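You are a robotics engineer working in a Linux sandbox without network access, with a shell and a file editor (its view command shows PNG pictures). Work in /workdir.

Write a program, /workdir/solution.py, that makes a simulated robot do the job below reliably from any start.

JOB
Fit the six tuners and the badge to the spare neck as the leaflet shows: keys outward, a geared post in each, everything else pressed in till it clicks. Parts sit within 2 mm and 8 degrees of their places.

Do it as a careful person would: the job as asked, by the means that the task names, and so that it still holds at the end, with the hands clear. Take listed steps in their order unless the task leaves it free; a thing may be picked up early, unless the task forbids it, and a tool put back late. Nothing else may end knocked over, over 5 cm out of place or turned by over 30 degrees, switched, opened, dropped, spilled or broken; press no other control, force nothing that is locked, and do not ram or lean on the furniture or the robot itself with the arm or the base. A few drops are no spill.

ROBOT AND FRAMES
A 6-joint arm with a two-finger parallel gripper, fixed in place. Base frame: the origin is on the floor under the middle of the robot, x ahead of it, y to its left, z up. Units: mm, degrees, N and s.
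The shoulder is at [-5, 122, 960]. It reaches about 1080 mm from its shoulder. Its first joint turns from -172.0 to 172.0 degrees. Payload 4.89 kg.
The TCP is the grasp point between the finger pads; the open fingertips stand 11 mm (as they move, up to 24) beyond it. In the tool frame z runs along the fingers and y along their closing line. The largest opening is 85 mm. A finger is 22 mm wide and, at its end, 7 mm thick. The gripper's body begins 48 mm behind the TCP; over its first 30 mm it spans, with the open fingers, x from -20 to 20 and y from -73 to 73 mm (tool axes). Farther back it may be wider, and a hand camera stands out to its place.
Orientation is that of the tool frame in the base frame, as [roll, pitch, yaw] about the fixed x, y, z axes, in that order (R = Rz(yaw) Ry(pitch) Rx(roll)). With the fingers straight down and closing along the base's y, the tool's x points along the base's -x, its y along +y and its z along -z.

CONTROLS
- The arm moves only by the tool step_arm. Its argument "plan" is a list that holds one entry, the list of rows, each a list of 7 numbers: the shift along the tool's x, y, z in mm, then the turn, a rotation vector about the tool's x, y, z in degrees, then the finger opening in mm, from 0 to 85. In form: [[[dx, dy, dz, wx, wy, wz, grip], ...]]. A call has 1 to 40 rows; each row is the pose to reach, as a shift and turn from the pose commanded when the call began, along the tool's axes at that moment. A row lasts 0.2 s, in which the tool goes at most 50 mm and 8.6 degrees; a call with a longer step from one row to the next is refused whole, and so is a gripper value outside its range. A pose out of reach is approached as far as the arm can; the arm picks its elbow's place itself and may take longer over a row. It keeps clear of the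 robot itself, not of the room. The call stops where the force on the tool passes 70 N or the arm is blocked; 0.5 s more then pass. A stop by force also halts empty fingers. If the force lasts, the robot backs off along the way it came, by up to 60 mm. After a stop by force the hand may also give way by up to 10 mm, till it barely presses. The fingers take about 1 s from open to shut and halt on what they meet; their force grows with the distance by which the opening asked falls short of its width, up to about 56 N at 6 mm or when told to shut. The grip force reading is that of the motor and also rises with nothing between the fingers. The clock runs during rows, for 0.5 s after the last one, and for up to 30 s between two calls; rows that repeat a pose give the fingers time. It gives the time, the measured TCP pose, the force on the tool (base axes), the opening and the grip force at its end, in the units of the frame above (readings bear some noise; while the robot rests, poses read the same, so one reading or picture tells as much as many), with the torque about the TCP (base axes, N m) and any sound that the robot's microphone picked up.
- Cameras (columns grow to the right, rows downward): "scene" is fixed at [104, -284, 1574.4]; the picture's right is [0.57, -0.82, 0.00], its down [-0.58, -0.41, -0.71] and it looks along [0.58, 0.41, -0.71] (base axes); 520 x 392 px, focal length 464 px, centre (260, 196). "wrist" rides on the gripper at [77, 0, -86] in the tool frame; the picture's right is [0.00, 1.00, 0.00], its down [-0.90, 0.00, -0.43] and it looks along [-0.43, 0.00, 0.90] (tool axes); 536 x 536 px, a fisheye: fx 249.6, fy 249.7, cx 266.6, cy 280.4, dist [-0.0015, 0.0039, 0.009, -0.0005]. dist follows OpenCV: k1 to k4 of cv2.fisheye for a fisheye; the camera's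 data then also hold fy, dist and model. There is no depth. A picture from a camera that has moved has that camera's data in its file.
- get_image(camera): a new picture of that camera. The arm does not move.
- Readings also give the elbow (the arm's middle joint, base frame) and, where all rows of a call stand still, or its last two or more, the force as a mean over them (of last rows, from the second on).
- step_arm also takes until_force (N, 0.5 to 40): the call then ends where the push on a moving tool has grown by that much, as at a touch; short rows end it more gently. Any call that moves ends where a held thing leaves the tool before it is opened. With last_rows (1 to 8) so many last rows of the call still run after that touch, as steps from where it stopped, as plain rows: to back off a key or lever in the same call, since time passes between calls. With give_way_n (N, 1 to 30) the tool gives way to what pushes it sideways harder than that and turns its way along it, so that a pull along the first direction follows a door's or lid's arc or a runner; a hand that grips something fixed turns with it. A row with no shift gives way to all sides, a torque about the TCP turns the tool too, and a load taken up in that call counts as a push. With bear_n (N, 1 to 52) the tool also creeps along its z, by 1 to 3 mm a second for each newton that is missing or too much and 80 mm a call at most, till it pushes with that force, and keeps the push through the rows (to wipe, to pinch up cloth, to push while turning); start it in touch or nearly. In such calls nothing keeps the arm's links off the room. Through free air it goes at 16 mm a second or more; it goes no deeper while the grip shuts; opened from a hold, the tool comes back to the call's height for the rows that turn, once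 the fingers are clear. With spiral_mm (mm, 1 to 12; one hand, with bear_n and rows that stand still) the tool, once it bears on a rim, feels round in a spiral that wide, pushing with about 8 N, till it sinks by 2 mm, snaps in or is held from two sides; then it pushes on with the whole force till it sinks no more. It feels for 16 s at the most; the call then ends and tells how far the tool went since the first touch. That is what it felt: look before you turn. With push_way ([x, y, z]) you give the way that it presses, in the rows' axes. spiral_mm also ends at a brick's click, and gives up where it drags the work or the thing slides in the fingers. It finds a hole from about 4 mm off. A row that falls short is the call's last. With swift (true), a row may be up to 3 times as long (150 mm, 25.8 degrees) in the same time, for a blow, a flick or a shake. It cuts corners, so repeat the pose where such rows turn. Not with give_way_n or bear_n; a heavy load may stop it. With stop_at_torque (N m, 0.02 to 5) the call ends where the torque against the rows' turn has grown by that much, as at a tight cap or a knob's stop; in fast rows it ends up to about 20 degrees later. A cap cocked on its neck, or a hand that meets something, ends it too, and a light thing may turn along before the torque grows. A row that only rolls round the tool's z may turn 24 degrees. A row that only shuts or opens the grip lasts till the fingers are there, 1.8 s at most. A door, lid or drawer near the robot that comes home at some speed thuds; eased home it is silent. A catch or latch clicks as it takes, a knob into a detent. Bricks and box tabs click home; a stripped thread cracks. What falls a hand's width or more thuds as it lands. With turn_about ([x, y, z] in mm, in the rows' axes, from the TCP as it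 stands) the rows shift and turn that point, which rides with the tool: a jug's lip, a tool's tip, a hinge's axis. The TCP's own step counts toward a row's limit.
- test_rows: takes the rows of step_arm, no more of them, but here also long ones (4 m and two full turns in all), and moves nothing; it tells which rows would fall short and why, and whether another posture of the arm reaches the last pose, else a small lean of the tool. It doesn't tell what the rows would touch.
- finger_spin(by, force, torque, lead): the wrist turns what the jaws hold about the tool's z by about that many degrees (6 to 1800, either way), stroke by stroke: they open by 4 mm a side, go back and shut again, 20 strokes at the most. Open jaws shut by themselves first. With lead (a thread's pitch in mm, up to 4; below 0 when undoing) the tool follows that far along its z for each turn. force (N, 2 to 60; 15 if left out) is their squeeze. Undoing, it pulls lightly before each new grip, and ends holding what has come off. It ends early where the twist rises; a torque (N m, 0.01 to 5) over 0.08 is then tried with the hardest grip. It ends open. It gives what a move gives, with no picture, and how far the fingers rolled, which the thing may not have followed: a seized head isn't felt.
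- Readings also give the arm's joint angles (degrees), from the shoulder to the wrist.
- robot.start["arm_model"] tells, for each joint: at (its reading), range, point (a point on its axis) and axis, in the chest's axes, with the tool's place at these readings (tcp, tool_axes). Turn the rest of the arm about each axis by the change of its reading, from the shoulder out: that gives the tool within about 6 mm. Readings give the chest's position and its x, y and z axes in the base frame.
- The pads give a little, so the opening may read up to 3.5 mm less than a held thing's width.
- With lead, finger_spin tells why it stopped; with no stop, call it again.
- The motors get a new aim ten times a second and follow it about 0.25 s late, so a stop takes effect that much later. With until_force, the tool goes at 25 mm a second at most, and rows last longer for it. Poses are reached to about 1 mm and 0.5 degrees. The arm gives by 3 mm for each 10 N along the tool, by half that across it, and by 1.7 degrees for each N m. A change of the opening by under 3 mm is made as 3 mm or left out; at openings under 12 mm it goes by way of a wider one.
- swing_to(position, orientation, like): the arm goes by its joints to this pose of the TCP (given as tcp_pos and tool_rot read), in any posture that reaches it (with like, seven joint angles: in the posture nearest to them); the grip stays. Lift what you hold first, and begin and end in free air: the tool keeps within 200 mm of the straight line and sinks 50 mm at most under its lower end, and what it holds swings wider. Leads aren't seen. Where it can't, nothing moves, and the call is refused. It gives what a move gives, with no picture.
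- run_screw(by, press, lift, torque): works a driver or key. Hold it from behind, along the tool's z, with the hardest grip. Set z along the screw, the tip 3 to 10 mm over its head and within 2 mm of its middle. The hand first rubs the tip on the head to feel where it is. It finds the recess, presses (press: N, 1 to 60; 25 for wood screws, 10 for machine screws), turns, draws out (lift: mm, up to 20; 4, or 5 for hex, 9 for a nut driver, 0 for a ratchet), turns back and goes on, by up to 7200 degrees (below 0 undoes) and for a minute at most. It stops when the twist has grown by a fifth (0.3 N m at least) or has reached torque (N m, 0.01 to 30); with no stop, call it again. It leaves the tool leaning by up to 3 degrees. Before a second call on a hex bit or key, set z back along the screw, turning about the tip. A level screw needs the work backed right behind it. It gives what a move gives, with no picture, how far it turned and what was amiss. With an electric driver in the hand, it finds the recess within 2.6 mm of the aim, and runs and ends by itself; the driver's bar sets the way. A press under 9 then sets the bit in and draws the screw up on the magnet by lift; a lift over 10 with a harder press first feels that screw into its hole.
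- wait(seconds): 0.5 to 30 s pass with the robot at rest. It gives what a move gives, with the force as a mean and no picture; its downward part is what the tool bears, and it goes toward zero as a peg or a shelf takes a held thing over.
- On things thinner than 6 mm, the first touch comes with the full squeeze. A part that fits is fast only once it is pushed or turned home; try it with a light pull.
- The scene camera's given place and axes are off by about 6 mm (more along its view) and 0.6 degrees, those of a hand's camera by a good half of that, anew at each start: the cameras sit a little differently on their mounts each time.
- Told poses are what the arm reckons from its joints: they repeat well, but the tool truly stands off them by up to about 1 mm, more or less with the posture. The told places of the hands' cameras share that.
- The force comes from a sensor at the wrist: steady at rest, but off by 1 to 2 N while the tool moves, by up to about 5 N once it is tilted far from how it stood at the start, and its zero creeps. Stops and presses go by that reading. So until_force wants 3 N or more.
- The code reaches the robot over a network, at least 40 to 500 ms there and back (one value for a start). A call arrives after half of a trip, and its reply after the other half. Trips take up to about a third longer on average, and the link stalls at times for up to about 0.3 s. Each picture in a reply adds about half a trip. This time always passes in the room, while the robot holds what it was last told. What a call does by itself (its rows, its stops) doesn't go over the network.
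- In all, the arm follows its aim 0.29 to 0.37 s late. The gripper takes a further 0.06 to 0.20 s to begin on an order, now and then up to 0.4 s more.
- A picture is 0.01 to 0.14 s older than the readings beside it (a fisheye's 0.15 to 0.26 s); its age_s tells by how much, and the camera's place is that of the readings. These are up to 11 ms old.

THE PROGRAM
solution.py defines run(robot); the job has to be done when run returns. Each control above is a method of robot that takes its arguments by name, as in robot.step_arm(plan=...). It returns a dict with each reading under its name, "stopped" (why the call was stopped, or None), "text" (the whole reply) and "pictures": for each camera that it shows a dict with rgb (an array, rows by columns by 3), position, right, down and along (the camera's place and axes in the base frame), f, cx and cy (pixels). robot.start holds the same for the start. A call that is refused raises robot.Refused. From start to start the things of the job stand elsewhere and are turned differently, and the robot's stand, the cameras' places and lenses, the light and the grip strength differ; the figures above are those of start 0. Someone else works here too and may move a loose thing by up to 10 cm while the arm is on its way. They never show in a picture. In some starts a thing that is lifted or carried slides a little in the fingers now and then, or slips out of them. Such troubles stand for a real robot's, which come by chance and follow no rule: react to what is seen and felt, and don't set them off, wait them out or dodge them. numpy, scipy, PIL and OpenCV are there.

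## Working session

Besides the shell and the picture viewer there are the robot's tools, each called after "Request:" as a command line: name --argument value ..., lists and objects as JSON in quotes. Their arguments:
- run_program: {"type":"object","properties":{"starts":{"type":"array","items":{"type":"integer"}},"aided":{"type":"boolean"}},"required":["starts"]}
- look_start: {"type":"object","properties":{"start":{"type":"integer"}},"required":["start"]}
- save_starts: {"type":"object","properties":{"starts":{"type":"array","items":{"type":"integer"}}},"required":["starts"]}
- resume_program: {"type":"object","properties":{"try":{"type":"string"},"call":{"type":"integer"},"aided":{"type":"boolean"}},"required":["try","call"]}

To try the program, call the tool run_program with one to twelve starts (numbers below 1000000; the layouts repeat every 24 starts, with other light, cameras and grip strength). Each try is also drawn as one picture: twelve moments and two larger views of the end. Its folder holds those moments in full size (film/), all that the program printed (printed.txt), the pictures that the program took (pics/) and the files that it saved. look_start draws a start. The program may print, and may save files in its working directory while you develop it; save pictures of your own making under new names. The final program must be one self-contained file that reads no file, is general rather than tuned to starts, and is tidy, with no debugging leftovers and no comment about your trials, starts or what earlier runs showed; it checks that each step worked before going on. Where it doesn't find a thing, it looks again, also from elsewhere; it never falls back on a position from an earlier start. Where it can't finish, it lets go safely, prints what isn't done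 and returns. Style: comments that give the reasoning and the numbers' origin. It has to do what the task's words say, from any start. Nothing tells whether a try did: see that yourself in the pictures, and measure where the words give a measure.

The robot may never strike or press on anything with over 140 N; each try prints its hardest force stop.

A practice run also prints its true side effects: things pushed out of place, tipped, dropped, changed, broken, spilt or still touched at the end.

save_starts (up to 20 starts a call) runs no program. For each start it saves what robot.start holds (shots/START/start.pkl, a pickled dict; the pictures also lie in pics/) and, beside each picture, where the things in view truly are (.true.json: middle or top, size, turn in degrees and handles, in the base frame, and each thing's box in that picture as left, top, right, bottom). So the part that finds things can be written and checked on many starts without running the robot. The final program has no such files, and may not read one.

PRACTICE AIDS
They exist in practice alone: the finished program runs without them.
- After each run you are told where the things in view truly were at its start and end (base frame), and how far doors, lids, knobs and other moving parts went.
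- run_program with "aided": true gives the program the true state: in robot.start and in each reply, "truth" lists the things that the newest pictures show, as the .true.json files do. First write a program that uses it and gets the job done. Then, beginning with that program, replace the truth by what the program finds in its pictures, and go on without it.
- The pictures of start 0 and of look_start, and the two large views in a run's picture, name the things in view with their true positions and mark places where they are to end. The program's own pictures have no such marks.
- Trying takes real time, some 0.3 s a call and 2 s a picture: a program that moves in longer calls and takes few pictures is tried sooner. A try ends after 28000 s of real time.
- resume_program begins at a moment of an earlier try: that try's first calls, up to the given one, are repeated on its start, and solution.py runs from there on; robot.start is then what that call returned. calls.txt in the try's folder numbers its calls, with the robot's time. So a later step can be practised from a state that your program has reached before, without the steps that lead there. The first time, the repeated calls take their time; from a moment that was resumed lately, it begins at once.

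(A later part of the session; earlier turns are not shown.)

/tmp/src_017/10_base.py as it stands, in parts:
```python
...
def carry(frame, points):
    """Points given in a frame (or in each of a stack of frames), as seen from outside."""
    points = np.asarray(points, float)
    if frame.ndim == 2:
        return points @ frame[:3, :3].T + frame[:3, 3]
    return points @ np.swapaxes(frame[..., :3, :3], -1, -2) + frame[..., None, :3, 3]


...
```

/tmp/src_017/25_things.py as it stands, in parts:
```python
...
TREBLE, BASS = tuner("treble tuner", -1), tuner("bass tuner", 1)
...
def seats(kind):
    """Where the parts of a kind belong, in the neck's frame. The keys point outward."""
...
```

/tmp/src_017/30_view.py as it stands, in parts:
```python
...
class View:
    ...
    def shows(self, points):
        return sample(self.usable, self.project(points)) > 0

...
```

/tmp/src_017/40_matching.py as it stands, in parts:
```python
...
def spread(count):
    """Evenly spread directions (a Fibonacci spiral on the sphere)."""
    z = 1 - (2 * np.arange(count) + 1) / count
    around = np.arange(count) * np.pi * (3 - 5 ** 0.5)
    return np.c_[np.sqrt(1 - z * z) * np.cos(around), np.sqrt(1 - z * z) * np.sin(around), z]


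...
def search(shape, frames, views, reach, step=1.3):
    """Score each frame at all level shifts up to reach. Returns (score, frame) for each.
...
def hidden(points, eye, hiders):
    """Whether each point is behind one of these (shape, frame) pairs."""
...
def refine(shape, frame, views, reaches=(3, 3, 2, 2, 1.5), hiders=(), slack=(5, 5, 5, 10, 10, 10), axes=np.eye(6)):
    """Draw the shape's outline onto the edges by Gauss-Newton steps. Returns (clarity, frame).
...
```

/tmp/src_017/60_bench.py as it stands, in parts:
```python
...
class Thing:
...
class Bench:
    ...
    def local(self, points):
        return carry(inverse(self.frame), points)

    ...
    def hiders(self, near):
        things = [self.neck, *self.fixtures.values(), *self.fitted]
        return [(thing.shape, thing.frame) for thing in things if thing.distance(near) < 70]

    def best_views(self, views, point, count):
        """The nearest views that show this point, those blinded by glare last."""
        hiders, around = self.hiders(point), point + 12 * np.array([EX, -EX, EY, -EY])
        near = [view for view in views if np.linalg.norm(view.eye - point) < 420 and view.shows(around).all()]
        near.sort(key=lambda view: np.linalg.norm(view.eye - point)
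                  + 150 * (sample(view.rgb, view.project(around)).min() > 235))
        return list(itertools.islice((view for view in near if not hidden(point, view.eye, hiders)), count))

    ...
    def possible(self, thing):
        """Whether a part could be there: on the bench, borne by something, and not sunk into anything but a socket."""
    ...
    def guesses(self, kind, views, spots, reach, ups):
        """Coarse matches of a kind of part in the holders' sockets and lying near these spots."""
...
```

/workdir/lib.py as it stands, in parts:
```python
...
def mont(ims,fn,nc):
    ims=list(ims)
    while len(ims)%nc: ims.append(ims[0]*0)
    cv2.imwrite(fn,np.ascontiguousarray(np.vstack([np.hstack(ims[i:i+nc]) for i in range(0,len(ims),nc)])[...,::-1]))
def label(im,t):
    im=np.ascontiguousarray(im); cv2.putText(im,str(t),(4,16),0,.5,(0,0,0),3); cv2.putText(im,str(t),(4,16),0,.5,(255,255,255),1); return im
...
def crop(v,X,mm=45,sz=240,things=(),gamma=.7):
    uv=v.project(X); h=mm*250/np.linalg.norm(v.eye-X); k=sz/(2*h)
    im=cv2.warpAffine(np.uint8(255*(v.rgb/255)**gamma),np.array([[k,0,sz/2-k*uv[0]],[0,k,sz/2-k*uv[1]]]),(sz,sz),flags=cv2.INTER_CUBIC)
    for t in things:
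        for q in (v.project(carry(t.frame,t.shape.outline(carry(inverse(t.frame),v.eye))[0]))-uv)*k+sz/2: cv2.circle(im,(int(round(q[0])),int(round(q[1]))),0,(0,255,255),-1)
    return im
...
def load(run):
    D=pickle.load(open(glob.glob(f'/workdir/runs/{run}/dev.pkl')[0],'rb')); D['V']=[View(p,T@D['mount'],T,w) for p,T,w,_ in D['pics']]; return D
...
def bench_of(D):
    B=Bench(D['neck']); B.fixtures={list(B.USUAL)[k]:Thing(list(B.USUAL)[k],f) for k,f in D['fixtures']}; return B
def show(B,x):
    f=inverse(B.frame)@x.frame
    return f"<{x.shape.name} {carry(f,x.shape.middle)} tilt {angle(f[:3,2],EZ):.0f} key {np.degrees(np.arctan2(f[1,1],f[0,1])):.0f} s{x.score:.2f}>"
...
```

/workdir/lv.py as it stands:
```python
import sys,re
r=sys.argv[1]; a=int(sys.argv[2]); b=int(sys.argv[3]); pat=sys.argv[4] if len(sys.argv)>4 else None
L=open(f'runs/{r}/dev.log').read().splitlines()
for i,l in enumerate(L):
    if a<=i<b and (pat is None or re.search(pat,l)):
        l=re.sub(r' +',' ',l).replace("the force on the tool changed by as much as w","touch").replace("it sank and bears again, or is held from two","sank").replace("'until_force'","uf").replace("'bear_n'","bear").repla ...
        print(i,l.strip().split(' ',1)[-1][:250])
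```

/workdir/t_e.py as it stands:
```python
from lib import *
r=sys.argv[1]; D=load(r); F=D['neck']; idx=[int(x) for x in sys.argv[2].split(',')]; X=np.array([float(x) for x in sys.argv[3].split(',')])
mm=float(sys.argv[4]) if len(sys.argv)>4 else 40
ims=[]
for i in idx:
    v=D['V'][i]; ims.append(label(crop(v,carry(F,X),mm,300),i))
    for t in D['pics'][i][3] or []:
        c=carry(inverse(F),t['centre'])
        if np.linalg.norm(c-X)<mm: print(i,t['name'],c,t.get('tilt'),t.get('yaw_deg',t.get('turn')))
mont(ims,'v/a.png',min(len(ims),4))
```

```bash
cd /workdir && export OMP_NUM_THREADS=1 OPENBLAS_NUM_THREADS=1 && cat > tr.py <<'E'
# usage: tr.py RUN name from to : distinct true places of things with that name
import pickle,sys,numpy as np
np.set_printoptions(precision=0,suppress=True)
D=pickle.load(open(f'/workdir/runs/{sys.argv[1]}/dev.pkl','rb')); Fi=np.linalg.inv(D['neck']); seen=[]
for i in range(int(sys.argv[3]),min(int(sys.argv[4]),len(D['pics']))):
    for t in D['pics'][i][3] or []:
        if sys.argv[2] in t['name']:
            c=(Fi@np.r_[t['centre'],1])[:3]
            for s in seen:
                if np.linalg.norm(s[0]-c)<3 and abs((s[1].get('tilt') or 0)-(t.get('tilt') or 0))<8: s[2].append(i); break
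            else: seen.append((c,t,[i]))
for c,t,idx in seen: print(t['name'],c,'tilt',t.get('tilt'),'pics',idx[0],'..',idx[-1],len(idx))
E
python tr.py 017_start56 post 168 450; grep -n "heard" runs/017_start56/dev.log | grep -v snap | cut -c1-250; python lv.py 017_start58 0 100 | grep -v -E "lastlook|>fit_one|fixtures_stand" | cut -c1-200
```

```text
geared post [-137. -127.   22.] tilt 0 pics 168 .. 207 40
geared post [  54. -175.   26.] tilt 0 pics 168 .. 195 28
geared post [  95. -278.   22.] tilt 0 pics 168 .. 213 46
geared post [-103.  -63.   22.] tilt 0 pics 168 .. 201 34
geared post [  29. -133.   22.] tilt 0 pics 168 .. 172 5
geared post [  59. -317.   22.] tilt 0 pics 168 .. 219 52
geared post [ 32. -21.   5.] tilt 85 pics 173 .. 443 271
geared post [ 23. -45. 100.] tilt 0 pics 196 .. 196 1
geared post [ 22. -44.  41.] tilt 0 pics 197 .. 443 247
geared post [ 23.  -1. 100.] tilt 1 pics 202 .. 202 1
geared post [23.  1. 41.] tilt 0 pics 203 .. 443 241
geared post [ 23.  44. 100.] tilt 0 pics 208 .. 208 1
geared post [23. 44. 41.] tilt 0 pics 209 .. 443 235
geared post [-21. -45. 100.] tilt 1 pics 214 .. 214 1
geared post [-22. -44.  41.] tilt 0 pics 215 .. 443 229
geared post [-23.  -1.  99.] tilt 1 pics 220 .. 220 1
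geared post [-22.  -0.  41.] tilt 0 pics 221 .. 443 223
0 neck [815. 100.1 740.1] 0.13671183066281833 mount [78.9 0.4 -88.5]
1 >survey [9]
2 found <tr [-51.1 197.6 9.6] tilt 21 key 23 s0.68> <tr [-244. 196.9 9.4] tilt 21 key 106 s0.58> <tr [-249.9 65.3 11.8] tilt 47 key -81 s0.43>
3 found <ba [-60.9 269.2 12.1] tilt 47 key 166 s0.66> <ba [-142.1 446. 10.2] tilt 21 key -109 s0.60> <ba [-233.2 -166.3 11.5] tilt 47 key 170 s0.58>
4 found <po [53.4 43.5 22.1] tilt 0 key 90 s0.63> <po [-101.7 -47.6 22.7] tilt 0 key 90 s0.50> <po [-180.3 15.2 22.8] tilt 0 key 90 s0.49> <po [-223.2 -22.2 22.5] tilt 0 key 90 s0.46> <po [-116.6 -114
5 found <ca [60.9 -231.9 22.6] tilt 0 key 90 s0.62> <ca [18. -235.3 22.4] tilt 0 key 90 s0.61> <ca [-24.9 -238.5 22.4] tilt 0 key 90 s0.59> <ca [-67.7 -241.6 22.4] tilt 0 key 90 s0.54> <ca [-110.7 -24
6 found <ba [-79.2 45.1 5.9] tilt 0 key 90 s0.68>
7 >clear_head
8 <inspect <post [53.5 43.3 22.7] tilt 0 key 90 s0.67>
9 take <plan 6.2 w13 tilt 0> -> <post [-71.4 -189.4 32.7] tilt 0 key 180 s0.00>
11 regard pic38 moved [-0.1 -0. 0.] [0. 0. 0.] lean 0 truth-est [0.7 -0.2 -0.2] tilt 1 vs 0
12 <let_go <post [-71.4 -189.3 33.] tilt 0 key 180 s0.67>
14 <inspect <treble [-51.3 197.7 9.6] tilt 21 key 23 s0.68>
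15 take <plan 52.0 w18 tilt 30> -> <treble [-217.2 515.3 9.6] tilt 20 key 176 s0.00>
17 <let_go <treble [-216.5 514.4 10.] tilt 20 key 176 s0.68>
18 <inspect <treble [-215.6 517.2 10.2] tilt 21 key 171 s0.58>
19 take <plan 7.4 w18 tilt 21> -> <treble [38.9 -47.5 51.5] tilt 0 key 0 s0.00>
21 regard pic47 moved [-0.2 0.1 -0.] [0. -0.2 -0.7] lean 0 truth-est [-0.2 0.7 0.6] tilt 0 vs 1
22 send#125 t320.4 {uf: 5} @[21.1 -36.4 88.4] off [0.1 0.3 9.4] tilt 0 F [-0.5, 0.4, -1.2] w 17.6 touch
23 send#126 t326.1 {bear: 10, sp: 3} @[20.1 -36.9 80.6] off [-1. -0.5 -7.8] tilt 1 F [-0.56, 0.44, 6.54] w 17.6 sank
24 send#127 t327.9 {bear: 30} @[20.3 -36.4 78.3] off [0.2 0.5 -2.3] tilt 1 F [-4.43, 2.58, 21.14] w 17.6 ['heard: snap']
25 <let_go <treble [38.7 -47.2 51.1] tilt 1 key -0 s0.58>
27 <inspect <treble [-243.8 196.8 9.3] tilt 21 key 106 s0.58>
28 take <plan 11.0 w18 tilt 13> -> <treble [38.9 -3.4 51.5] tilt 0 key 0 s0.00>
30 regard pic52 moved [-0.3 -0.1 -0.] [0. -0. 0.2] lean 10 truth-est [-0.1 0.5 -0.6] tilt 0 vs 0
31 send#148 t382.2 {bear: 30} @[18.6 2.7 81.3] off [-0.2 0.1 -2.5] tilt 10 F [-5.56, -0.49, 21.21] w 17.6 ['heard: snap']
32 <let_go <treble [39.2 -3.8 50.4] tilt 1 key -0 s0.58>
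34 <inspect <treble [-249.8 65.3 12.6] tilt 49 key -82 s0.49>
35 take <plan 8.6 w18 tilt 49> -> <treble [38.9 40.7 51.5] tilt 0 key 0 s0.00>
37 regard pic57 moved [-0.1 0.1 1.] [-0. -0.5 2.1] lean 0 truth-est [-0.1 0.3 0.9] tilt 3 vs 1
38 send#168 t440.2 {uf: 5} @[22. 51.5 82.9] off [0.3 0.3 1.8] tilt 0 F [0.6, 0.4, 0.6] w 18.1 touch
39 send#169 t442.0 {bear: 30} @[21.9 51.3 80.5] off [-0.1 -0.2 -2.4] tilt 1 F [-5.81, -0.14, 20.58] w 18.1 ['heard: snap']
40 <let_go <treble [39.2 40.5 51.1] tilt 1 key -0 s0.49>
42 <inspect <bass [-60.9 269.5 11.9] tilt 47 key 166 s0.68>
43 >drag <bass [-60.9 269.5 11.9] tilt 47 key 166 s0.68> <plan 72.8 w0 tilt 0>
45 send#186 t495.0 {bear: 8} @[-49.7 263.4 49.7] off [0.5 0.2 -0.5] tilt 0 F [-0.33, -0.03, 6.51] w 0.0
46 send#187 t497.6 {bear: 8} @[-64.8 249.7 46.8] off [-1. 0.4 -2.9] tilt 0 F [0.5, 0.6, -0.4] w 0.0 the force on the tool passed its limit at 70
47 !inspect ('there is no bass where one was expected')
48 >search_for <bass [-75.3 255.3 11.9] tilt 47 key 166 s0.68>
50 found <ba [-142.1 446. 10.2] tilt 21 key -109 s0.60> <ba [-233.2 -166.3 11.5] tilt 47 key 170 s0.58> {'thorough': True}
51 <inspect <bass [-141.9 446. 9.8] tilt 20 key -109 s0.62>
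52 take <plan 6.8 w18 tilt 20> -> <bass [-38.9 -47.4 51.5] tilt 0 key 180 s0.00>
54 regard pic74 moved [-0. 0.1 0.] [-0. -2.8 1.2] lean 3 truth-est [-0.6 0.4 0.1] tilt 2 vs 3
55 send#224 t599.3 {uf: 5} @[-19.7 -35. 88.2] off [0.6 0.5 10.3] tilt 3 F [-0.4, 0.9, -1.1] w 17.6 touch
56 send#225 t602.5 {bear: 10, sp: 3} @[-20.2 -35.5 79.6] off [-0.5 -0.5 -8.6] tilt 3 F [-2.4, -0.04, 5.37] w 17.6 sank
57 send#226 t604.3 {bear: 30} @[-20.5 -35.5 77.2] off [-0.3 0. -2.4] tilt 4 F [-6.62, 0.66, 21.48] w 17.6 ['heard: snap']
58 <let_go <bass [-38.9 -47.8 50.9] tilt 1 key -180 s0.62>
60 <inspect <bass [-233.2 -166. 11.6] tilt 48 key 170 s0.57>
61 take <plan 11.3 w18 tilt 29> -> <bass [-38.9 -3.3 51.5] tilt 0 key 180 s0.00>
63 regard pic79 moved [0. -0.1 0.3] [-0.3 0.2 0.9] lean 20 truth-est [1.3 0.6 -1.4] tilt 2 vs 0
64 send#247 t659.8 {uf: 5} @[-25.9 8.2 82.9] off [0.3 0.4 0.5] tilt 20 F [0.9, 0.0, -0.1] w 18.1 touch
65 send#248 t661.5 {bear: 30} @[-25.9 7.6 80.7] off [0. -0.6 -2.2] tilt 21 F [-5.58, -1.28, 21.01] w 18.1
66 <let_go <bass [-38.4 -3.9 49.8] tilt 1 key 180 s0.57>
67 seated [80] True
68 >tamp <bass [-38.9 -3.3 51.5] tilt 0 key 180 s0.30>
69 send#256 t677.0 {bear: 52} @[-21.6 -0.4 87.6] off [0.2 -0.2 -1.5] tilt 0 F [-11.85, 0.3, 41.59] w 0.0 ['heard: snap']
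71 >survey
72 found <ba [-75.2 251.8 9.8] tilt 16 key -20 s0.26>
73 found <po [-223. -22.5 23.1] tilt 0 key 90 s0.52> <po [-205.5 -96.6 23.2] tilt 1 key 90 s0.48> <po [-116.4 -114.3 23.] tilt 1 key 90 s0.46> <po [-71.5 -189.8 26.6] tilt 0 key 90 s0.45> <po [-180.5 
74 found <ca [61.2 -231.9 22.6] tilt 0 key 90 s0.58> <ca [-24.7 -238.3 22.4] tilt 0 key 90 s0.55> <ca [-110.6 -244.8 22.4] tilt 0 key 90 s0.54> <ca [-67.6 -241.6 22.3] tilt 0 key 90 s0.54> <ca [18.3 -
75 found <ba [-79. 45.1 6.1] tilt 0 key 90 s0.62>
76 found <ba [-75.2 251.8 9.8] tilt 16 key -20 s0.26> {'thorough': True}
77 !inspect ('there is no bass where one was expected')
78 >survey
79 found
80 found <po [-180.5 15. 22.7] tilt 1 key 90 s0.59> <po [-117. -114.3 22.6] tilt 1 key 90 s0.57> <po [-223.3 -22.2 22.8] tilt 0 key 90 s0.55> <po [-205.7 -96.4 22.5] tilt 0 key 90 s0.54> <po [-101.9 -
81 found <ca [60.8 -232. 22.6] tilt 0 key 90 s0.62> <ca [18. -235.2 22.7] tilt 0 key 90 s0.57> <ca [-67.6 -241.6 22.7] tilt 0 key 90 s0.56> <ca [-24.7 -238.3 22.7] tilt 0 key 90 s0.55> <ca [-110.5 -24
82 found <ba [-79.7 45.2 6.] tilt 0 key 90 s0.65> <ba [-202.4 -290.9 6.] tilt 0 key 90 s0.27>
83 found {'thorough': True}
84 seated [124, 125, 126] False
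85 >survey
86 found
87 found <po [-101.4 -47.3 22.8] tilt 0 key 90 s0.53> <po [-205.4 -96. 22.7] tilt 0 key 90 s0.48> <po [-71.5 -189.7 26.3] tilt 0 key 90 s0.48> <po [-116.3 -113.7 22.9] tilt 0 key 90 s0.47> <po [-180.2
88 found <ca [18.3 -235.3 22.5] tilt 0 key 90 s0.64> <ca [-24.7 -238.3 22.5] tilt 0 key 90 s0.58> <ca [-67.5 -241.6 22.4] tilt 0 key 90 s0.56> <ca [61.1 -232. 22.7] tilt 0 key 90 s0.50> <ca [-153.4 -2
89 found <ba [-79.5 45.2 6.5] tilt 0 key 90 s0.64>
90 found {'thorough': True}
91 seated [143, 144, 145] False
92 >survey
93 found <ba [-72.9 258.1 10.7] tilt 49 key 168 s0.31>
94 found <po [-223. -22.3 23.4] tilt 0 key 90 s0.53> <po [-205.6 -96.4 23.1] tilt 0 key 90 s0.53> <po [-116.5 -114.1 22.8] tilt 0 key 90 s0.50> <po [-71.4 -189.9 26.3] tilt 0 key 90 s0.48> <po [-101.9
95 found <ca [61.1 -232.1 22.2] tilt 0 key 90 s0.58> <ca [-67.7 -241.5 22.5] tilt 0 key 90 s0.56> <ca [-24.7 -238.3 22.6] tilt 0 key 90 s0.55> <ca [18.1 -235.5 22.3] tilt 0 key 90 s0.55> <ca [-110.5 -
96 found <ba [-79.2 45.1 6.1] tilt 0 key 90 s0.62>
97 found <ba [-73.8 253.3 7.2] tilt 47 key 160 s0.34> {'thorough': True}
98 !inspect ('there is no bass where one was expected')
99 >survey
```

```bash
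cd /workdir && for r in runs/01[1-7]_*; do echo "== $r $(grep -c 'take <plan' $r/dev.log) takes"; grep -n -B3 "left the tool" $r/dev.log | grep -E "take|left" | sed -E 's/ +/ /g' | cut -c1-150; done
```

```text
== runs/011_start0 0 takes
== runs/012_start1 0 takes
== runs/012_start2 0 takes
30: 233 send#112 t204.4 {'until_force': 20} @[-146. 415.8 108.1] off [ 0.2 0. -5.8] tilt 48 F [-0.9, -0.2, 2.4] w 0.0 [] the held thing left the tool;
== runs/012_start3 0 takes
57: 327 send#172 t334.7 {'until_force': 20} @[-234.4 197.8 85.1] off [ -0.3 -0.2 -35. ] tilt 20 F [0.1, 0.6, -0.7] w 0.0 [] the held thing left the to
79: 401 send#224 t423.9 {'until_force': 20} @[-58. 281.5 82.8] off [ 0.1 0.2 -32.7] tilt 18 F [0.0, 0.6, -0.7] w 0.0 [] the held thing left the tool; 
== runs/012_start4 0 takes
== runs/013_start1 0 takes
== runs/013_start4 0 takes
== runs/014_start1 21 takes
== runs/014_start3 21 takes
167-1268 take <plan 6.6 w22 tilt 0> -> <badge [ 0. -83.1 50. ] tilt 0 key 90 s0.00>
169:1282 send#511 t1251.3 {'until_force': 20} @[-147.3 -130.7 78.1] off [ 0.1 0.2 -34. ] tilt 0 F [0.1, 0.9, -0.1] w 0.0 [] the held thing left the to
== runs/014_start4 24 takes
== runs/014_start5 28 takes
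11- 217 take <plan 8.2 w18 tilt 46> -> <treble tuner [ 38.9 -47.5 51.5] tilt 0 key 0 s0.00>
13: 231 send#85 t166.9 {'until_force': 20} @[-104.2 -72.9 87.7] off [ -0.1 0.2 -27. ] tilt 46 F [1.2, -0.2, -2.2] w 0.0 [] the held thing left the too
59- 640 take <plan 56.6 w18 tilt 10> -> <treble tuner [-185. 510. 10.5] tilt 169 key 41 s0.00>
61: 661 send#236 t619.7 {'until_force': 20} @[-163.7 509.4 90.6] off [ -0.5 0.5 -20.5] tilt 10 F [-1.0, 0.4, -0.1] w 0.0 [] the held thing left the to
68- 702 take <plan 11.1 w18 tilt 38> -> <treble tuner [38.9 40.7 51.5] tilt 0 key 0 s0.00>
70: 718 send#270 t691.2 {'until_force': 20} @[-137.8 471.4 86. ] off [ -0.3 -0.2 -31.1] tilt 38 F [-1.3, 0.1, -0.5] w 0.0 [] the held thing left the t
== runs/014_start6 23 takes
== runs/014_start7 21 takes
== runs/015_start26 12 takes
== runs/015_start32 25 takes
== runs/015_start34 17 takes
52- 530 take <plan 39.3 w18 tilt 51> -> <treble tuner [-178.5 381. 20.2] tilt 88 key -0 s0.00>
54: 558 send#195 t510.7 {'until_force': 20} @[-155.7 90.6 110.4] off [-0.4 -0.1 0.9] tilt 51 F [-1.2, 1.0, -1.2] w 0.0 [] the held thing left the tool
== runs/015_start37 9 takes
== runs/016_start34  takes
== runs/017_start56 28 takes
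118-1048 take <plan 9.5 w18 tilt 37> -> <bass tuner [-38.9 -3.3 51.5] tilt 0 key 180 s0.00>
120:1065 send#387 t1040.4 {'until_force': 20} @[-152.2 427.4 87.1] off [ -0.2 -0.1 -27.7] tilt 38 F [0.5, 1.0, -0.9] w 0.0 [] the held thing left the 
161-1437 take <plan 6.6 w13 tilt 0> -> <post [ 22. -44. 51.7] tilt 0 key 165 s0.00>
163:1458 send#553 t1458.0 {} @[ 21.7 -52.4 142.1] off [-6.2 -6.2 0.8] tilt 0 F [-1.3, 0.7, -0.8] w 0.0 [] the held thing left the tool; the commanded 
== runs/017_start57 0 takes
== runs/017_start58 7 takes
== runs/017_start59 19 takes
== runs/017_start60 0 takes
== runs/017_start61 21 takesgrep: runs/016_start34/dev.log: No such file or directory
grep: runs/016_start34/dev.log: No such file or directory
```

```bash
cd /workdir && export OMP_NUM_THREADS=1 OPENBLAS_NUM_THREADS=1 && python tr.py 017_start58 bass 55 140; python t_e.py 017_start58 58,59,60,62,63,64,65,66 -70,258,12 55; python lv.py 017_start61 0 200 | grep -v -E "lastlook|>fit_one|fixtures_stand|found <(po|ca|ba \[)" | cut -c1-170 | head -90
```

```text
bass tuner [-142.  445.   10.] tilt 21 pics 55 .. 73 19
bass tuner [-61. 269.  12.] tilt 47 pics 55 .. 61 7
bass tuner [-233. -167.   12.] tilt 47 pics 55 .. 78 24
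bass tuner [-73. 256.  15.] tilt 132 pics 62 .. 139 78
bass tuner [-37. -47.  91.] tilt 2 pics 74 .. 74 1
bass tuner [-39. -48.  52.] tilt 0 pics 75 .. 139 65
bass tuner [-39.  -3.  92.] tilt 2 pics 79 .. 79 1
bass tuner [-39.  -4.  53.] tilt 3 pics 80 .. 139 60
58 bass tuner [-61.4 269.   11.9] 47 None
59 bass tuner [-61.4 269.   11.9] 47 None
60 bass tuner [-61.4 269.   11.9] 47 None
62 bass tuner [-73.4 256.1  14.9] 132 None
63 bass tuner [-73.4 256.1  14.9] 132 None
64 bass tuner [-73.4 256.1  14.9] 132 None
65 bass tuner [-73.4 256.1  14.9] 132 None
66 bass tuner [-73.4 256.1  14.9] 132 None
0 neck [471.2 611.7 740.7] 44.77361136715927 mount [80.1 1.5 -92.2]
1 >survey [9]
2 found <tr [62.6 108.6 12.1] tilt 46 key 39 s0.58> <tr [-140.6 143.1 21.9] tilt 3 key -2 s0.46> <tr [-133. 451.8 10.3] tilt 21 key -169 s0.42>
7 >clear_head
9 <inspect <treble [62.3 108.7 12.6] tilt 47 key 38 s0.49>
10 !bring ('there is no room to grip the treble')
11 <inspect <treble [-140.3 142.7 21.8] tilt 1 key -2 s0.52>
12 take <plan 6.2 w18 tilt 1> -> <treble [38.9 -47.5 51.5] tilt 0 key 0 s0.00>
14 regard pic41 moved [-0.8 -0. -0.3] [0. -2.9 -0.6] lean 3 truth-est [-0.5 0.2 1.] tilt 1 vs 3
15 send#92 t221.0 {bear: 30} @[22.1 -35.7 79.1] off [0.1 -0.1 -1.7] tilt 3 F [-4.28, -4.15, 22.52] w 17.9 ['heard: snap']
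16 <let_go <treble [39.1 -47.7 51.6] tilt 0 key 0 s0.52>
18 <inspect <treble [-133.1 451.7 10.5] tilt 20 key -169 s0.52>
19 take <plan 7.5 w18 tilt 20> -> <treble [38.9 -3.4 51.5] tilt 0 key 0 s0.00>
21 regard pic46 moved [-0.4 -0.1 0.] [0. 2.5 0.5] lean 3 truth-est [0.2 -0.1 2.3] tilt 3 vs 2
22 send#114 t281.7 {uf: 5} @[19.6 9.6 80.3] off [-0.8 0.3 2.4] tilt 3 F [-0.6, -0.3, 1.3] w 17.7 touch
23 send#115 t283.6 {bear: 30} @[19.8 9.7 79.9] off [0.1 0.2 -0.4] tilt 3 F [-5.02, -5.06, 23.0] w 17.7
24 <let_go <treble [38.9 -2.7 53.7] tilt 1 key 0 s0.52>
25 seated [47] True
26 >tamp <treble [38.9 -3.4 51.5] tilt 0 key 0 s0.30>
27 send#122 t296.4 {uf: 5} @[22. 0.2 89.3] off [-0.2 0.1 1.4] tilt 0 F [-0.7, -0.3, 1.0] w 0.0 touch
28 send#123 t299.3 {bear: 52} @[22. 0.5 87.4] off [-0.2 0.2 -1.9] tilt 0 F [-8.22, -8.34, 40.73] w 0.0 ['heard: snap']
30 <inspect <treble [62.2 108.8 12.5] tilt 48 key 38 s0.55>
31 !bring ('there is no room to grip the treble')
32 <inspect <treble [62.2 108.7 12.2] tilt 47 key 39 s0.52>
33 !bring ('there is no room to grip the treble')
34 >survey
35 found <tr [62.2 108.6 12.6] tilt 47 key 38 s0.49>
40 found <tr [62.2 108.6 12.6] tilt 47 key 38 s0.49> {'thorough': True}
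41 <inspect <treble [62.3 108.8 12.9] tilt 48 key 38 s0.52>
42 >drag <treble [62.3 108.8 12.9] tilt 48 key 38 s0.52> <plan 74.1 w0 tilt 0>
44 send#192 t495.8 {bear: 8} @[51.8 98.5 49.9] off [0. 0.2 -0.6] tilt 0 F [-1.57, -1.38, 6.66] w 0.0
45 send#193 t500.4 {bear: 8} @[99. 70.8 23.9] off [-0.1 -0.6 -26.] tilt 0 F [-0.8, -0.1, 1.5] w 0.0
46 !inspect ('there is no treble where one was expected')
47 >search_for <treble [110.1 81. 12.9] tilt 48 key 38 s0.52>
49 found {'thorough': True}
50 >survey
51 found
56 found {'thorough': True}
57 seated [106, 107, 108] False
58 >survey
59 found
64 found {'thorough': True}
65 seated [129, 130, 131] False
66 >survey
67 found
72 found {'thorough': True}
73 seated [152, 153, 154] False
74 >survey
75 found
80 found {'thorough': True}
81 seated [175, 176, 177] False
82 >survey
83 found
88 found {'thorough': True}
89 seated [198, 199, 200] False
90 >survey
91 found
96 found {'thorough': True}
97 seated [221, 222, 223] False
98 >survey
99 found
104 found {'thorough': True}
105 seated [244, 245, 246] False
106 >survey
107 found
112 found {'thorough': True}
113 seated [267, 268, 269] False
114 >survey
115 found
120 found {'thorough': True}
121 seated [290, 291, 292] False
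122 >survey
123 found <tr [-261.8 -322.8 9.8] tilt 47 key -78 s0.22>
128 found <tr [-261.8 -322.8 9.8] tilt 47 key -78 s0.22> {'thorough': True}
129 !inspect ('there is no treble where one was expected')
130 >survey
131 found
136 found {'thorough': True}
137 seated [336, 337, 338] False
138 >survey
139 found
144 found {'thorough': True}
146 seated [359, 360, 361] False
147 >survey
148 found
153 found {'thorough': True}
154 seated [382, 383, 384] False
155 >survey
156 found
161 found {'thorough': True}
```

View /workdir/v/a.png

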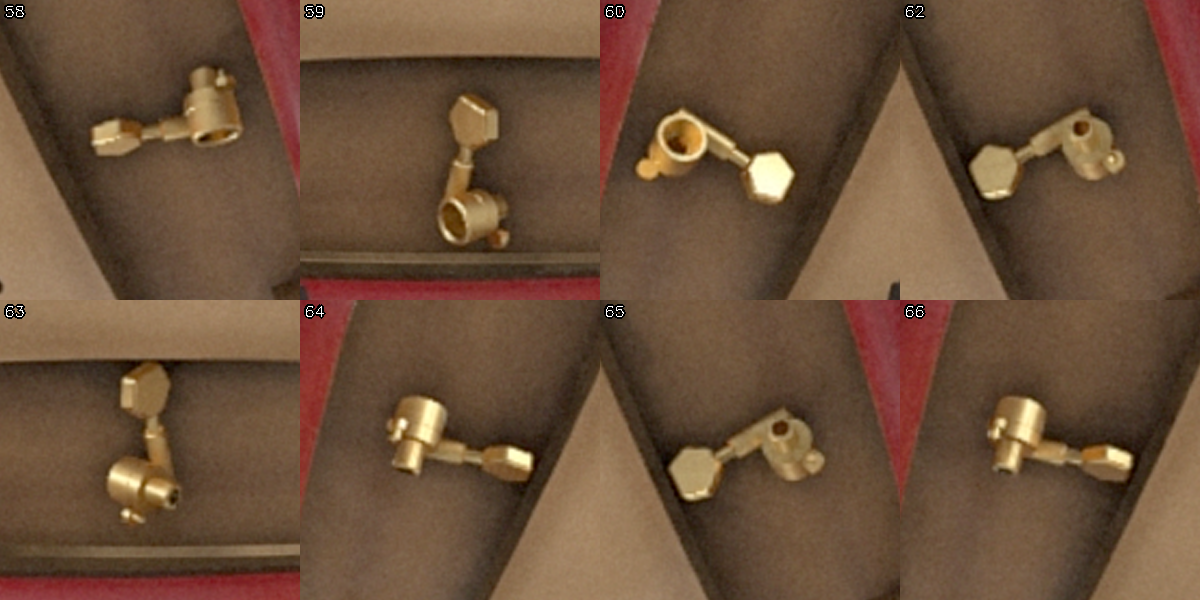

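```bash
cd /workdir && export OMP_NUM_THREADS=1 OPENBLAS_NUM_THREADS=1 && python tr.py 017_start61 treble 70 600; python lv.py 017_start61 190 230 | cut -c1-170; cat > t_i.py <<'E'
from lib import *
D=load('017_start58'); B=bench_of(D); V=D['V'][62:65]
spot=carry(B.frame,[[-73,256,0]])
G=[]
for up in spread(100):
    g=max(B.guesses(BASS,V,spot,24,[up]),key=lambda t:t.score); G.append((g.score,up,g))
G.sort(key=lambda x:-x[0])
for s,up,g in G[:20]:
    near=B.best_views(V,g.top,5)
    sc,f=refine(BASS, search(BASS, g.frame[None], near, 5)[1][0], near, hiders=B.hiders(g.middle),slack=(4, 4, 2, 10, 10, 10)); t=Thing(BASS,f,sc)
    sc2,f2=refine(BASS,f,near,slack=(4,4,4,10,10,10)); t2=Thing(BASS,f2,sc2)
    print(np.round(up*100),show(B,g),show(B,t),B.possible(t),np.round(f[2,:3]*100),'| again',show(B,t2))
E
python t_i.py
```

```text
treble tuner [38. -2. 51.] tilt 0 pics 70 .. 578 509
treble tuner [ 38. -46.  51.] tilt 0 pics 70 .. 578 509
treble tuner [ 62. 110.  11.] tilt 47 pics 70 .. 77 8
treble tuner [81. 96. 14.] tilt 132 pics 78 .. 477 400
treble tuner [-115.  448.   15.] tilt 90 pics 478 .. 481 4
treble tuner [38. 42. 90.] tilt 2 pics 482 .. 482 1
treble tuner [38. 40. 52.] tilt 3 pics 483 .. 578 96
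190 <let_go <treble [-113.8 444.4 21.9] tilt 90 key 45 s0.45>
191 <inspect <treble [-113.6 448. 16.5] tilt 90 key 55 s0.43>
192 take <plan 54.3 w18 tilt 40> -> <treble [38.9 40.7 51.5] tilt 0 key 0 s0.00>
193 lastlook pic481 s0.27 moved [0.3 0. -0.] [0. -0. -0.2]
194 regard pic482 moved [2. -0. 0.5] [1. 8. 0.7] lean 58 truth-est [-0.2 -0.7 -0.4] tilt 2 vs 8
195 send#1036 t2599.4 {uf: 5} @[24.5 63.8 82.9] off [-0.3 -0. 8.8] tilt 58 F [-2.9, 1.4, 2.0] w 17.7 touch
196 send#1037 t2610.6 {bear: 10, sp: 3} @[25.8 66.9 77.2] off [-1.2 3.1 -5.7] tilt 58 F [-3.61, 1.39, 9.15] w 17.2 sank
197 send#1038 t2613.3 {bear: 8} @[25.2 66.8 77.1] off [0.3 0. -0.1] tilt 59 F [-1.92, 1.27, 7.66] w 17.2
198 send#1039 t2615.9 {bear: 8} @[26.6 66.2 77.1] off [0. -0.4 0.] tilt 59 F [-3.36, -0.15, 7.45] w 17.2
199 send#1040 t2618.6 {bear: 8} @[23.8 66.1 76.5] off [0.1 -0.5 -0.6] tilt 58 F [0.04, 0.66, 8.14] w 17.7
200 send#1041 t2620.6 {bear: 30} @[24.1 66.4 76.1] off [0. 0.4 -0.4] tilt 59 F [-1.59, -4.84, 25.66] w 17.7
201 <let_go <treble [39.9 44.1 53.9] tilt 1 key 4 s0.43>
202 seated [483] False
203 seated [484, 485, 486] True
204 >tamp <treble [38.9 40.7 51.5] tilt 0 key 0 s0.30>
205 send#1056 t2653.1 {bear: 52} @[22. 44.4 87.5] off [-0.1 0.3 -1.6] tilt 0 F [-9.16, -8.91, 41.12] w 0.0 ['heard: snap']
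206 >fit_one bass
207 <inspect <bass [-61.9 252. 11.9] tilt 45 key 100 s0.52>
208 take <plan 21.0 w18 tilt 13> -> <bass [-124.1 438.4 11.7] tilt 20 key -72 s0.00>
209 lastlook pic490 s0.58 moved [0.1 0.3 -0.] [0. -0. -0.2]
210 <let_go <bass [-124.3 438. 11.9] tilt 20 key -72 s0.52>
211 <inspect <bass [-123.8 437.5 9.7] tilt 19 key -72 s0.53>
212 take <plan 6.9 w18 tilt 19> -> <bass [-38.9 -47.4 51.5] tilt 0 key 180 s0.00>
213 lastlook pic494 s0.49 moved [0.6 0. -0.] [-0. 0. -0.5]
214 regard pic495 moved [-1.1 -0. 0.9] [0. -6.2 -0.4] lean 6 truth-est [1.1 0.6 -0.6] tilt 1 vs 6
215 send#1096 t2787.7 {uf: 5} @[-19.8 -34. 87.2] off [-0.1 1.1 9.1] tilt 6 F [-1.1, -0.1, 0.8] w 17.7 touch
216 send#1097 t2791.3 {bear: 10, sp: 3} @[-20.1 -34.6 79.] off [0.2 -0.7 -8.2] tilt 6 F [-2.28, -0.89, 6.21] w 17.7 sank
217 send#1098 t2793.2 {bear: 30} @[-20.2 -34.4 78.] off [-0.2 0.1 -1.] tilt 7 F [-5.54, -5.1, 22.81] w 17.7
218 <let_go <bass [-38.6 -47.3 51.5] tilt 1 key -180 s0.53>
219 seated [496] True
220 >tamp <bass [-38.9 -47.4 51.5] tilt 0 key 180 s0.30>
221 send#1105 t2806.0 {uf: 5} @[-21.9 -44.1 89.1] off [0.1 0. 1.2] tilt 0 F [-0.8, -0.5, 0.6] w 0.0 touch
222 send#1106 t2808.8 {bear: 52} @[-20.7 -44.5 87.8] off [1.1 0.6 -1.3] tilt 1 F [-8.33, -7.91, 40.81] w 0.0 ['heard: snap']
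223 >fit_one bass
224 <inspect <bass [-56.9 377.2 12.6] tilt 48 key 4 s0.46>
225 take <plan 11.1 w18 tilt 40> -> <bass [-38.9 -3.3 51.5] tilt 0 key 180 s0.00>
226 lastlook pic500 s0.49 moved [-0.2 0.2 0.] [0. 0. -0.3]
227 regard pic501 moved [0.1 -0.1 0.2] [0.1 -0.3 0.4] lean 9 truth-est [-0.2 -0.3 0.6] tilt 1 vs 0
228 send#1127 t2867.2 {uf: 5} @[-19. 9.9 89.] off [0.2 -0.6 9.1] tilt 10 F [-1.7, 0.0, 0.1] w 17.7 touch
229 send#1128 t2885.0 {bear: 10, sp: 3} @[-19.3 11. 80.4] off [-1. 0.6 -8.6] tilt 12 F [-1.14, 0.24, 7.04] w 17.2
[ 83.  16. -53.] <bass tuner [-73.  256.   16.1] tilt 122 key -171 s0.41> <bass tuner [-73.1 256.2  15.5] tilt 131 key -170 s0.58> True [ 73.  18. -66.] | again <bass tuner [-73.2 256.2  15.5] tilt 131 key -170 s0.58>
[ 61.  -2. -79.] <bass tuner [-74.3 254.7  16.1] tilt 142 key -168 s0.34> <bass tuner [-74.2 254.5  15.8] tilt 144 key -167 s0.38> True [ 59.  -1. -81.] | again <bass tuner [-74.1 254.4  15.5] tilt 145 key -166 s0.39>
[ 62.  37. -69.] <bass tuner [-73.  254.7  19.1] tilt 134 key -165 s0.33> <bass tuner [-73.1 256.   15.9] tilt 132 key -169 s0.57> True [ 72.  21. -66.] | again <bass tuner [-73.2 256.2  15.5] tilt 131 key -170 s0.58>
[ 30.  10. -95.] <bass tuner [-73.  253.4  15.1] tilt 162 key -167 s0.31> <bass tuner [-73.1 253.1  13.9] tilt 158 key -167 s0.37> True [ 38.   4. -92.] | again <bass tuner [-73.3 253.1  13.9] tilt 155 key -167 s0.37>
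[  6. -13. -99.] <bass tuner [-74.3 250.8  11. ] tilt 172 key -171 s0.30> <bass tuner [-73.7 251.2   9.8] tilt 177 key -169 s0.35> True [  -4.   -4. -100.] | again <bass tuner [-73.6 251.1   9.9] tilt 177 key -169 s0.36>
[-57. -33.  75.] <bass tuner [-73.  254.7   8.6] tilt 41 key 156 s0.26> <bass tuner [-72.8 255.7   7.8] tilt 39 key 157 s0.26> True [-56. -30.  78.] | again <bass tuner [-72.8 255.4   7.6] tilt 39 key 158 s0.28>
[-18.  97.  19.] <bass tuner [-93.8 258.6  26.9] tilt 79 key -41 s0.26> <bass tuner [-93.6 258.8  27. ] tilt 81 key -45 s0.22> True [-15.  98.  15.] | again <bass tuner [-93.5 258.9  27.2] tilt 82 key -44 s0.20>
[ 78. -59.  21.] <bass tuner [-91.2 267.7  27.1] tilt 78 key 99 s0.26> <bass tuner [-96.1 266.5  26.5] tilt 80 key 97 s0.17> True [ 76. -63.  18.] | again <bass tuner [-95.9 266.5  26.7] tilt 80 key 96 s0.16>
[ 38. -26. -89.] <bass tuner [-75.6 254.7  17. ] tilt 153 key -163 s0.26> <bass tuner [-75.4 254.   16.7] tilt 148 key -164 s0.31> True [ 50. -17. -85.] | again <bass tuner [-75.  253.8  15.8] tilt 148 key -165 s0.36>
[ 14. -98. -15.] <bass tuner [-97.7 269.1  28.3] tilt 99 key -137 s0.25> <bass tuner [-98.5 267.8  27.2] tilt 102 key -149 s0.16> True [ 13. -97. -21.] | again <bass tuner [-99.  267.6  27.7] tilt 104 key -149 s0.14>
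[65. 72. 25.] <bass tuner [-96.4 237.9  24.2] tilt 76 key 85 s0.25> <bass tuner [-95.5 237.9  23.6] tilt 77 key 83 s0.09> True [63. 74. 23.] | again <bass tuner [-95.7 237.8  23. ] tilt 79 key 84 s0.08>
[-18. -32. -93.] <bass tuner [-74.3 250.8  13. ] tilt 158 key -173 s0.25> <bass tuner [-74.2 250.8  11.8] tilt 162 key -170 s0.27> True [-21. -24. -95.] | again <bass tuner [-74.1 251.   10.2] tilt 165 key -169 s0.30>
[ 66.  62. -43.] <bass tuner [-75.6 256.   24.1] tilt 115 key -175 s0.25> <bass tuner [-75.2 256.1  22.1] tilt 121 key -171 s0.21> True [ 63.  58. -51.] | again <bass tuner [-75.3 256.3  20.9] tilt 121 key -171 s0.23>
[95. 26. 15.] <bass tuner [-97.7 239.2  17.4] tilt 81 key 95 s0.25> <bass tuner [-98.4 241.5  16.6] tilt 79 key 94 s0.08> True [93. 32. 19.] | again <bass tuner [-98.5 241.2  17.1] tilt 78 key 92 s0.07>
[ 89.  38. -27.] <bass tuner [-73.  252.1  20.3] tilt 106 key -173 s0.25> <bass tuner [-72.7 252.3  19.8] tilt 108 key -172 s0.27> True [ 89.  34. -31.] | again <bass tuner [-72.5 252.5  19.9] tilt 109 key -171 s0.27>
[ 99.   5. -11.] <bass tuner [-75.6 258.6  18.6] tilt 96 key 18 s0.24> <bass tuner [-76.1 258.5  19.2] tilt 101 key 18 s0.19> True [ 98.   5. -19.] | again <bass tuner [-76.5 258.3  19.5] tilt 102 key 18 s0.20>
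[-97.  -9.  23.] <bass tuner [-95.1 273.   17.1] tilt 77 key -94 s0.24> <bass tuner [-100.4  273.8   17. ] tilt 74 key -96 s0.07> True [-94. -22.  28.] | again <bass tuner [-100.2  274.6   17.3] tilt 74 key -97 s0.07>
[-65.  70.  29.] <bass tuner [-91.2 262.5  28.8] tilt 73 key -75 s0.24> <bass tuner [-91.9 263.9  26.8] tilt 76 key -76 s0.19> True [-66.  71.  24.] | again <bass tuner [-92.2 263.6  26. ] tilt 76 key -76 s0.18>
[ 92. -15. -37.] <bass tuner [-75.6 258.6  21.9] tilt 112 key -163 s0.24> <bass tuner [-74.7 257.7  21.3] tilt 111 key -165 s0.25> True [ 91. -18. -36.] | again <bass tuner [-75.  257.8  21.2] tilt 111 key -166 s0.25>
[ 72. -29. -63.] <bass tuner [-75.6 257.3  21.7] tilt 129 key -164 s0.24> <bass tuner [-75.5 254.8  21.8] tilt 131 key -164 s0.22> True [ 70. -29. -65.] | again <bass tuner [-75.4 254.9  21.7] tilt 132 key -164 s0.22>
```

```bash
cd /workdir && export OMP_NUM_THREADS=1 OPENBLAS_NUM_THREADS=1 && cat > t_i.py <<'E'
from lib import *
D=load('017_start56'); B=bench_of(D); X=carry(B.frame,(32,-21,5))
B.fitted=[Thing(kind, B.frame @ seat) for kind in (TREBLE, BASS) for seat in seats(kind)]
ims=[]
for i in range(173,300):
    v=D['V'][i]
    if v.shows(X[None])[0] and not hidden(X,v.eye,B.hiders(X)) and np.linalg.norm(v.eye-X)<300: ims.append(label(crop(v,X,60,300),i)); print(i,B.local(v.eye))
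    D['V'][i]=None
mont(ims[:8],'v/a.png',4)
E
python t_i.py; ls /tmp/loose* /tmp/close* 2>/dev/null | head -40; cat t_plan.py | head -40
```

```text
/tmp/close_013_start1.pkl
/tmp/close_013_start4.pkl
/tmp/loose0.pkl
/tmp/loose1.pkl
/tmp/loose10.pkl
/tmp/loose11.pkl
/tmp/loose12.pkl
/tmp/loose13.pkl
/tmp/loose14.pkl
/tmp/loose15.pkl
/tmp/loose16.pkl
/tmp/loose17.pkl
/tmp/loose18.pkl
/tmp/loose19.pkl
/tmp/loose2.pkl
/tmp/loose20.pkl
/tmp/loose21.pkl
/tmp/loose22.pkl
/tmp/loose23.pkl
/tmp/loose3.pkl
/tmp/loose4.pkl
/tmp/loose5.pkl
/tmp/loose6.pkl
/tmp/loose7.pkl
/tmp/loose8.pkl
/tmp/loose9.pkl
from lib import *
class R: pass
for s,p in ((6,(-61,123)),(7,(-43,211)),(8,(-60,256)),(12,(-46,302)),(16,(-61,299)),(18,(-44,236)),(19,(66,43)),(20,(-61,172)),(22,(-44,355)),(3,(188,-241))):
    B,V,T=bench(s); X=carry(B.frame,(*p,12)); t=min(B.loose,key=lambda t:np.linalg.norm(t.middle-X)); k=t.shape
    r=R(); r.start=pickle.load(open(f'shots/{s}/start.pkl','rb')); P=Planner(Arm(r),B); so=B.solids(but=[t]); o=f'{s}'
    def d(p,t0): return ' none' if p is None else f' {p.cost:.0f}({angle(p.pick[:3,2],-EZ):.0f},{angle((p.target@inverse(t.frame)@p.pick)[:3,2],-EZ):.0f}) {time.time()-t0:.1f}s'
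    t0=time.time(); o+=' direct'+d(P.grasp(t,wall_pinch(k),[shifted(B.frame@seats(k)[0],EZ*13*(k is POST))],so),t0)
    up=k.ups[np.argmax(k.ups@t.frame[2,:3])]; tg=np.concatenate([shifted(k.lying(up)[::4],x) for x in P.free_spots(2)])
    for pn in (wall_pinch,key_pinch)[:1+k.keyed]:
        t0=time.time(); o+=' '+pn.__name__+d(P.grasp(t,pn(k),tg,so,35),t0)
    print(o,P.way_out(t,so[1:]),flush=True)Traceback (most recent call last):
  File "/workdir/t_i.py", line 9, in <module>
    mont(ims[:8],'v/a.png',4)
    ~~~~^^^^^^^^^^^^^^^^^^^^^
  File "/workdir/lib.py", line 7, in mont
    cv2.imwrite(fn,np.ascontiguousarray(np.vstack([np.hstack(ims[i:i+nc]) for i in range(0,len(ims),nc)])[...,::-1]))
                                        ~~~~~~~~~^^^^^^^^^^^^^^^^^^^^^^^^^^^^^^^^^^^^^^^^^^^^^^^^^^^^^^^^
    return _nx.concatenate(arrs, 0, dtype=dtype, casting=casting)
           ~~~~~~~~~~~~~~~^^^^^^^^^^^^^^^^^^^^^^^^^^^^^^^^^^^^^^^
ValueError: need at least one array to concatenate
```

View /workdir/v/a.png

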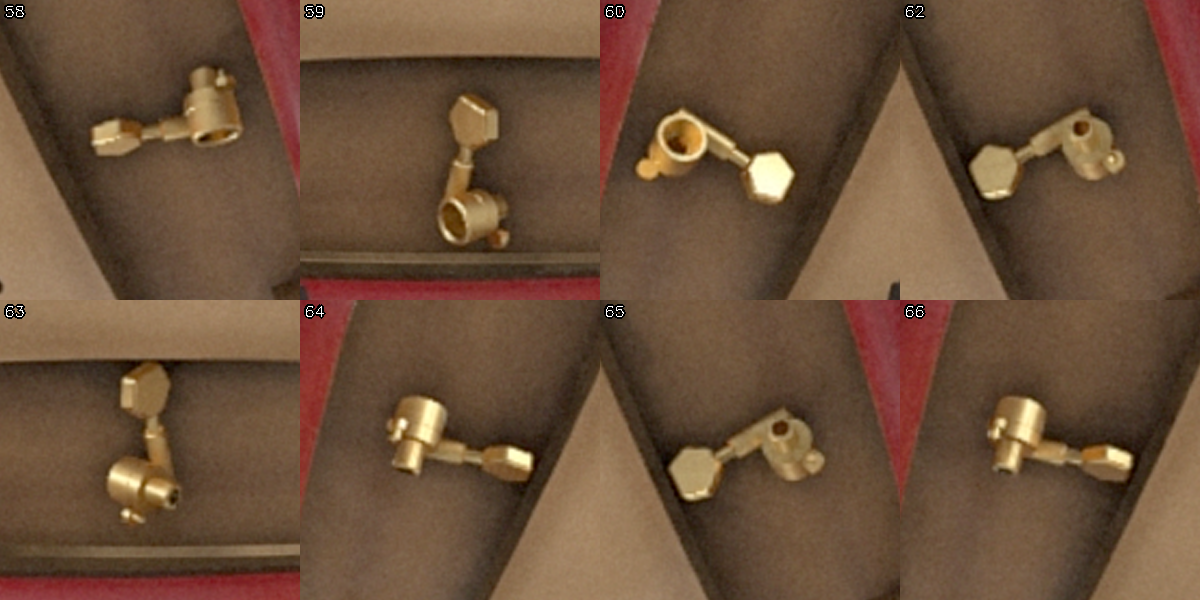

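```bash
cd /workdir && export OMP_NUM_THREADS=1 OPENBLAS_NUM_THREADS=1 && cat > t_i.py <<'E'
from lib import *
D=load('017_start56'); B=bench_of(D); X=carry(B.frame,(32,-21,5))
L=[]
for i in range(173,330):
    v=D['V'][i]; e=B.local(v.eye)
    if np.linalg.norm(v.eye-X)<300 and v.shows(X[None])[0]: L.append((-(e[0]-32)/e[2],i))
print([t for t in D['pics'][200][3] if 'post' in t['name']])
ims=[]
for s,i in sorted(L)[:8]:
    v=D['V'][i]; ims.append(label(crop(v,X,70,300),i)); print(i,B.local(v.eye))
mont(ims[:8],'v/a.png',4)
E
python t_i.py
```

```text
[{'name': 'geared post', 'centre': [425.0, -321.0, 762.0], 'size': [13.0, 13.0, 45.0], 'yaw': 132.0, 'tilt': 0, 'foot_top_z': [740.0, 785.0]}, {'name': 'geared post', 'centre': [596.0, -375.0, 781.0], 'size': [13.0, 13.0, 45.0], 'yaw': -53.0, 'tilt': 0, 'foot_top_z': [759.0, 804.0]}, {'name': 'geared post', 'centre': [482.0, -592.0, 762.0], 'size': [13.0, 13.0, 45.0], 'yaw': 4.0, 'tilt': 0, 'foot_top_z': [740.0, 785.0]}, {'name': 'geared post', 'centre': [494.0, -300.0, 762.0], 'size': [13.0, 13.0, 45.0], 'yaw': -51.0, 'tilt': 0, 'foot_top_z': [740.0, 785.0]}, {'name': 'geared post', 'centre': [619.0, -366.0, 745.0], 'size': [13.0, 13.0, 45.0], 'yaw': -61.0, 'tilt': 85, 'foot_top_z': [734.0, 756.0]}, {'name': 'geared post', 'centre': [429.0, -594.0, 762.0], 'size': [13.0, 13.0, 45.0], 'yaw': 64.0, 'tilt': 0, 'foot_top_z': [740.0, 785.0]}]
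228 [  94.6 -110.5  206.4]
306 [ 86.6 190.2 184. ]
312 [ 86.6 189.7 184.1]
294 [ 86.1 191.1 184. ]
192 [  79.  -109.   204.1]
209 [ 75.9 -10.9 200.3]
244 [ 78.9 145.4 216.4]
328 [  77.5 -130.8  216.3]
```

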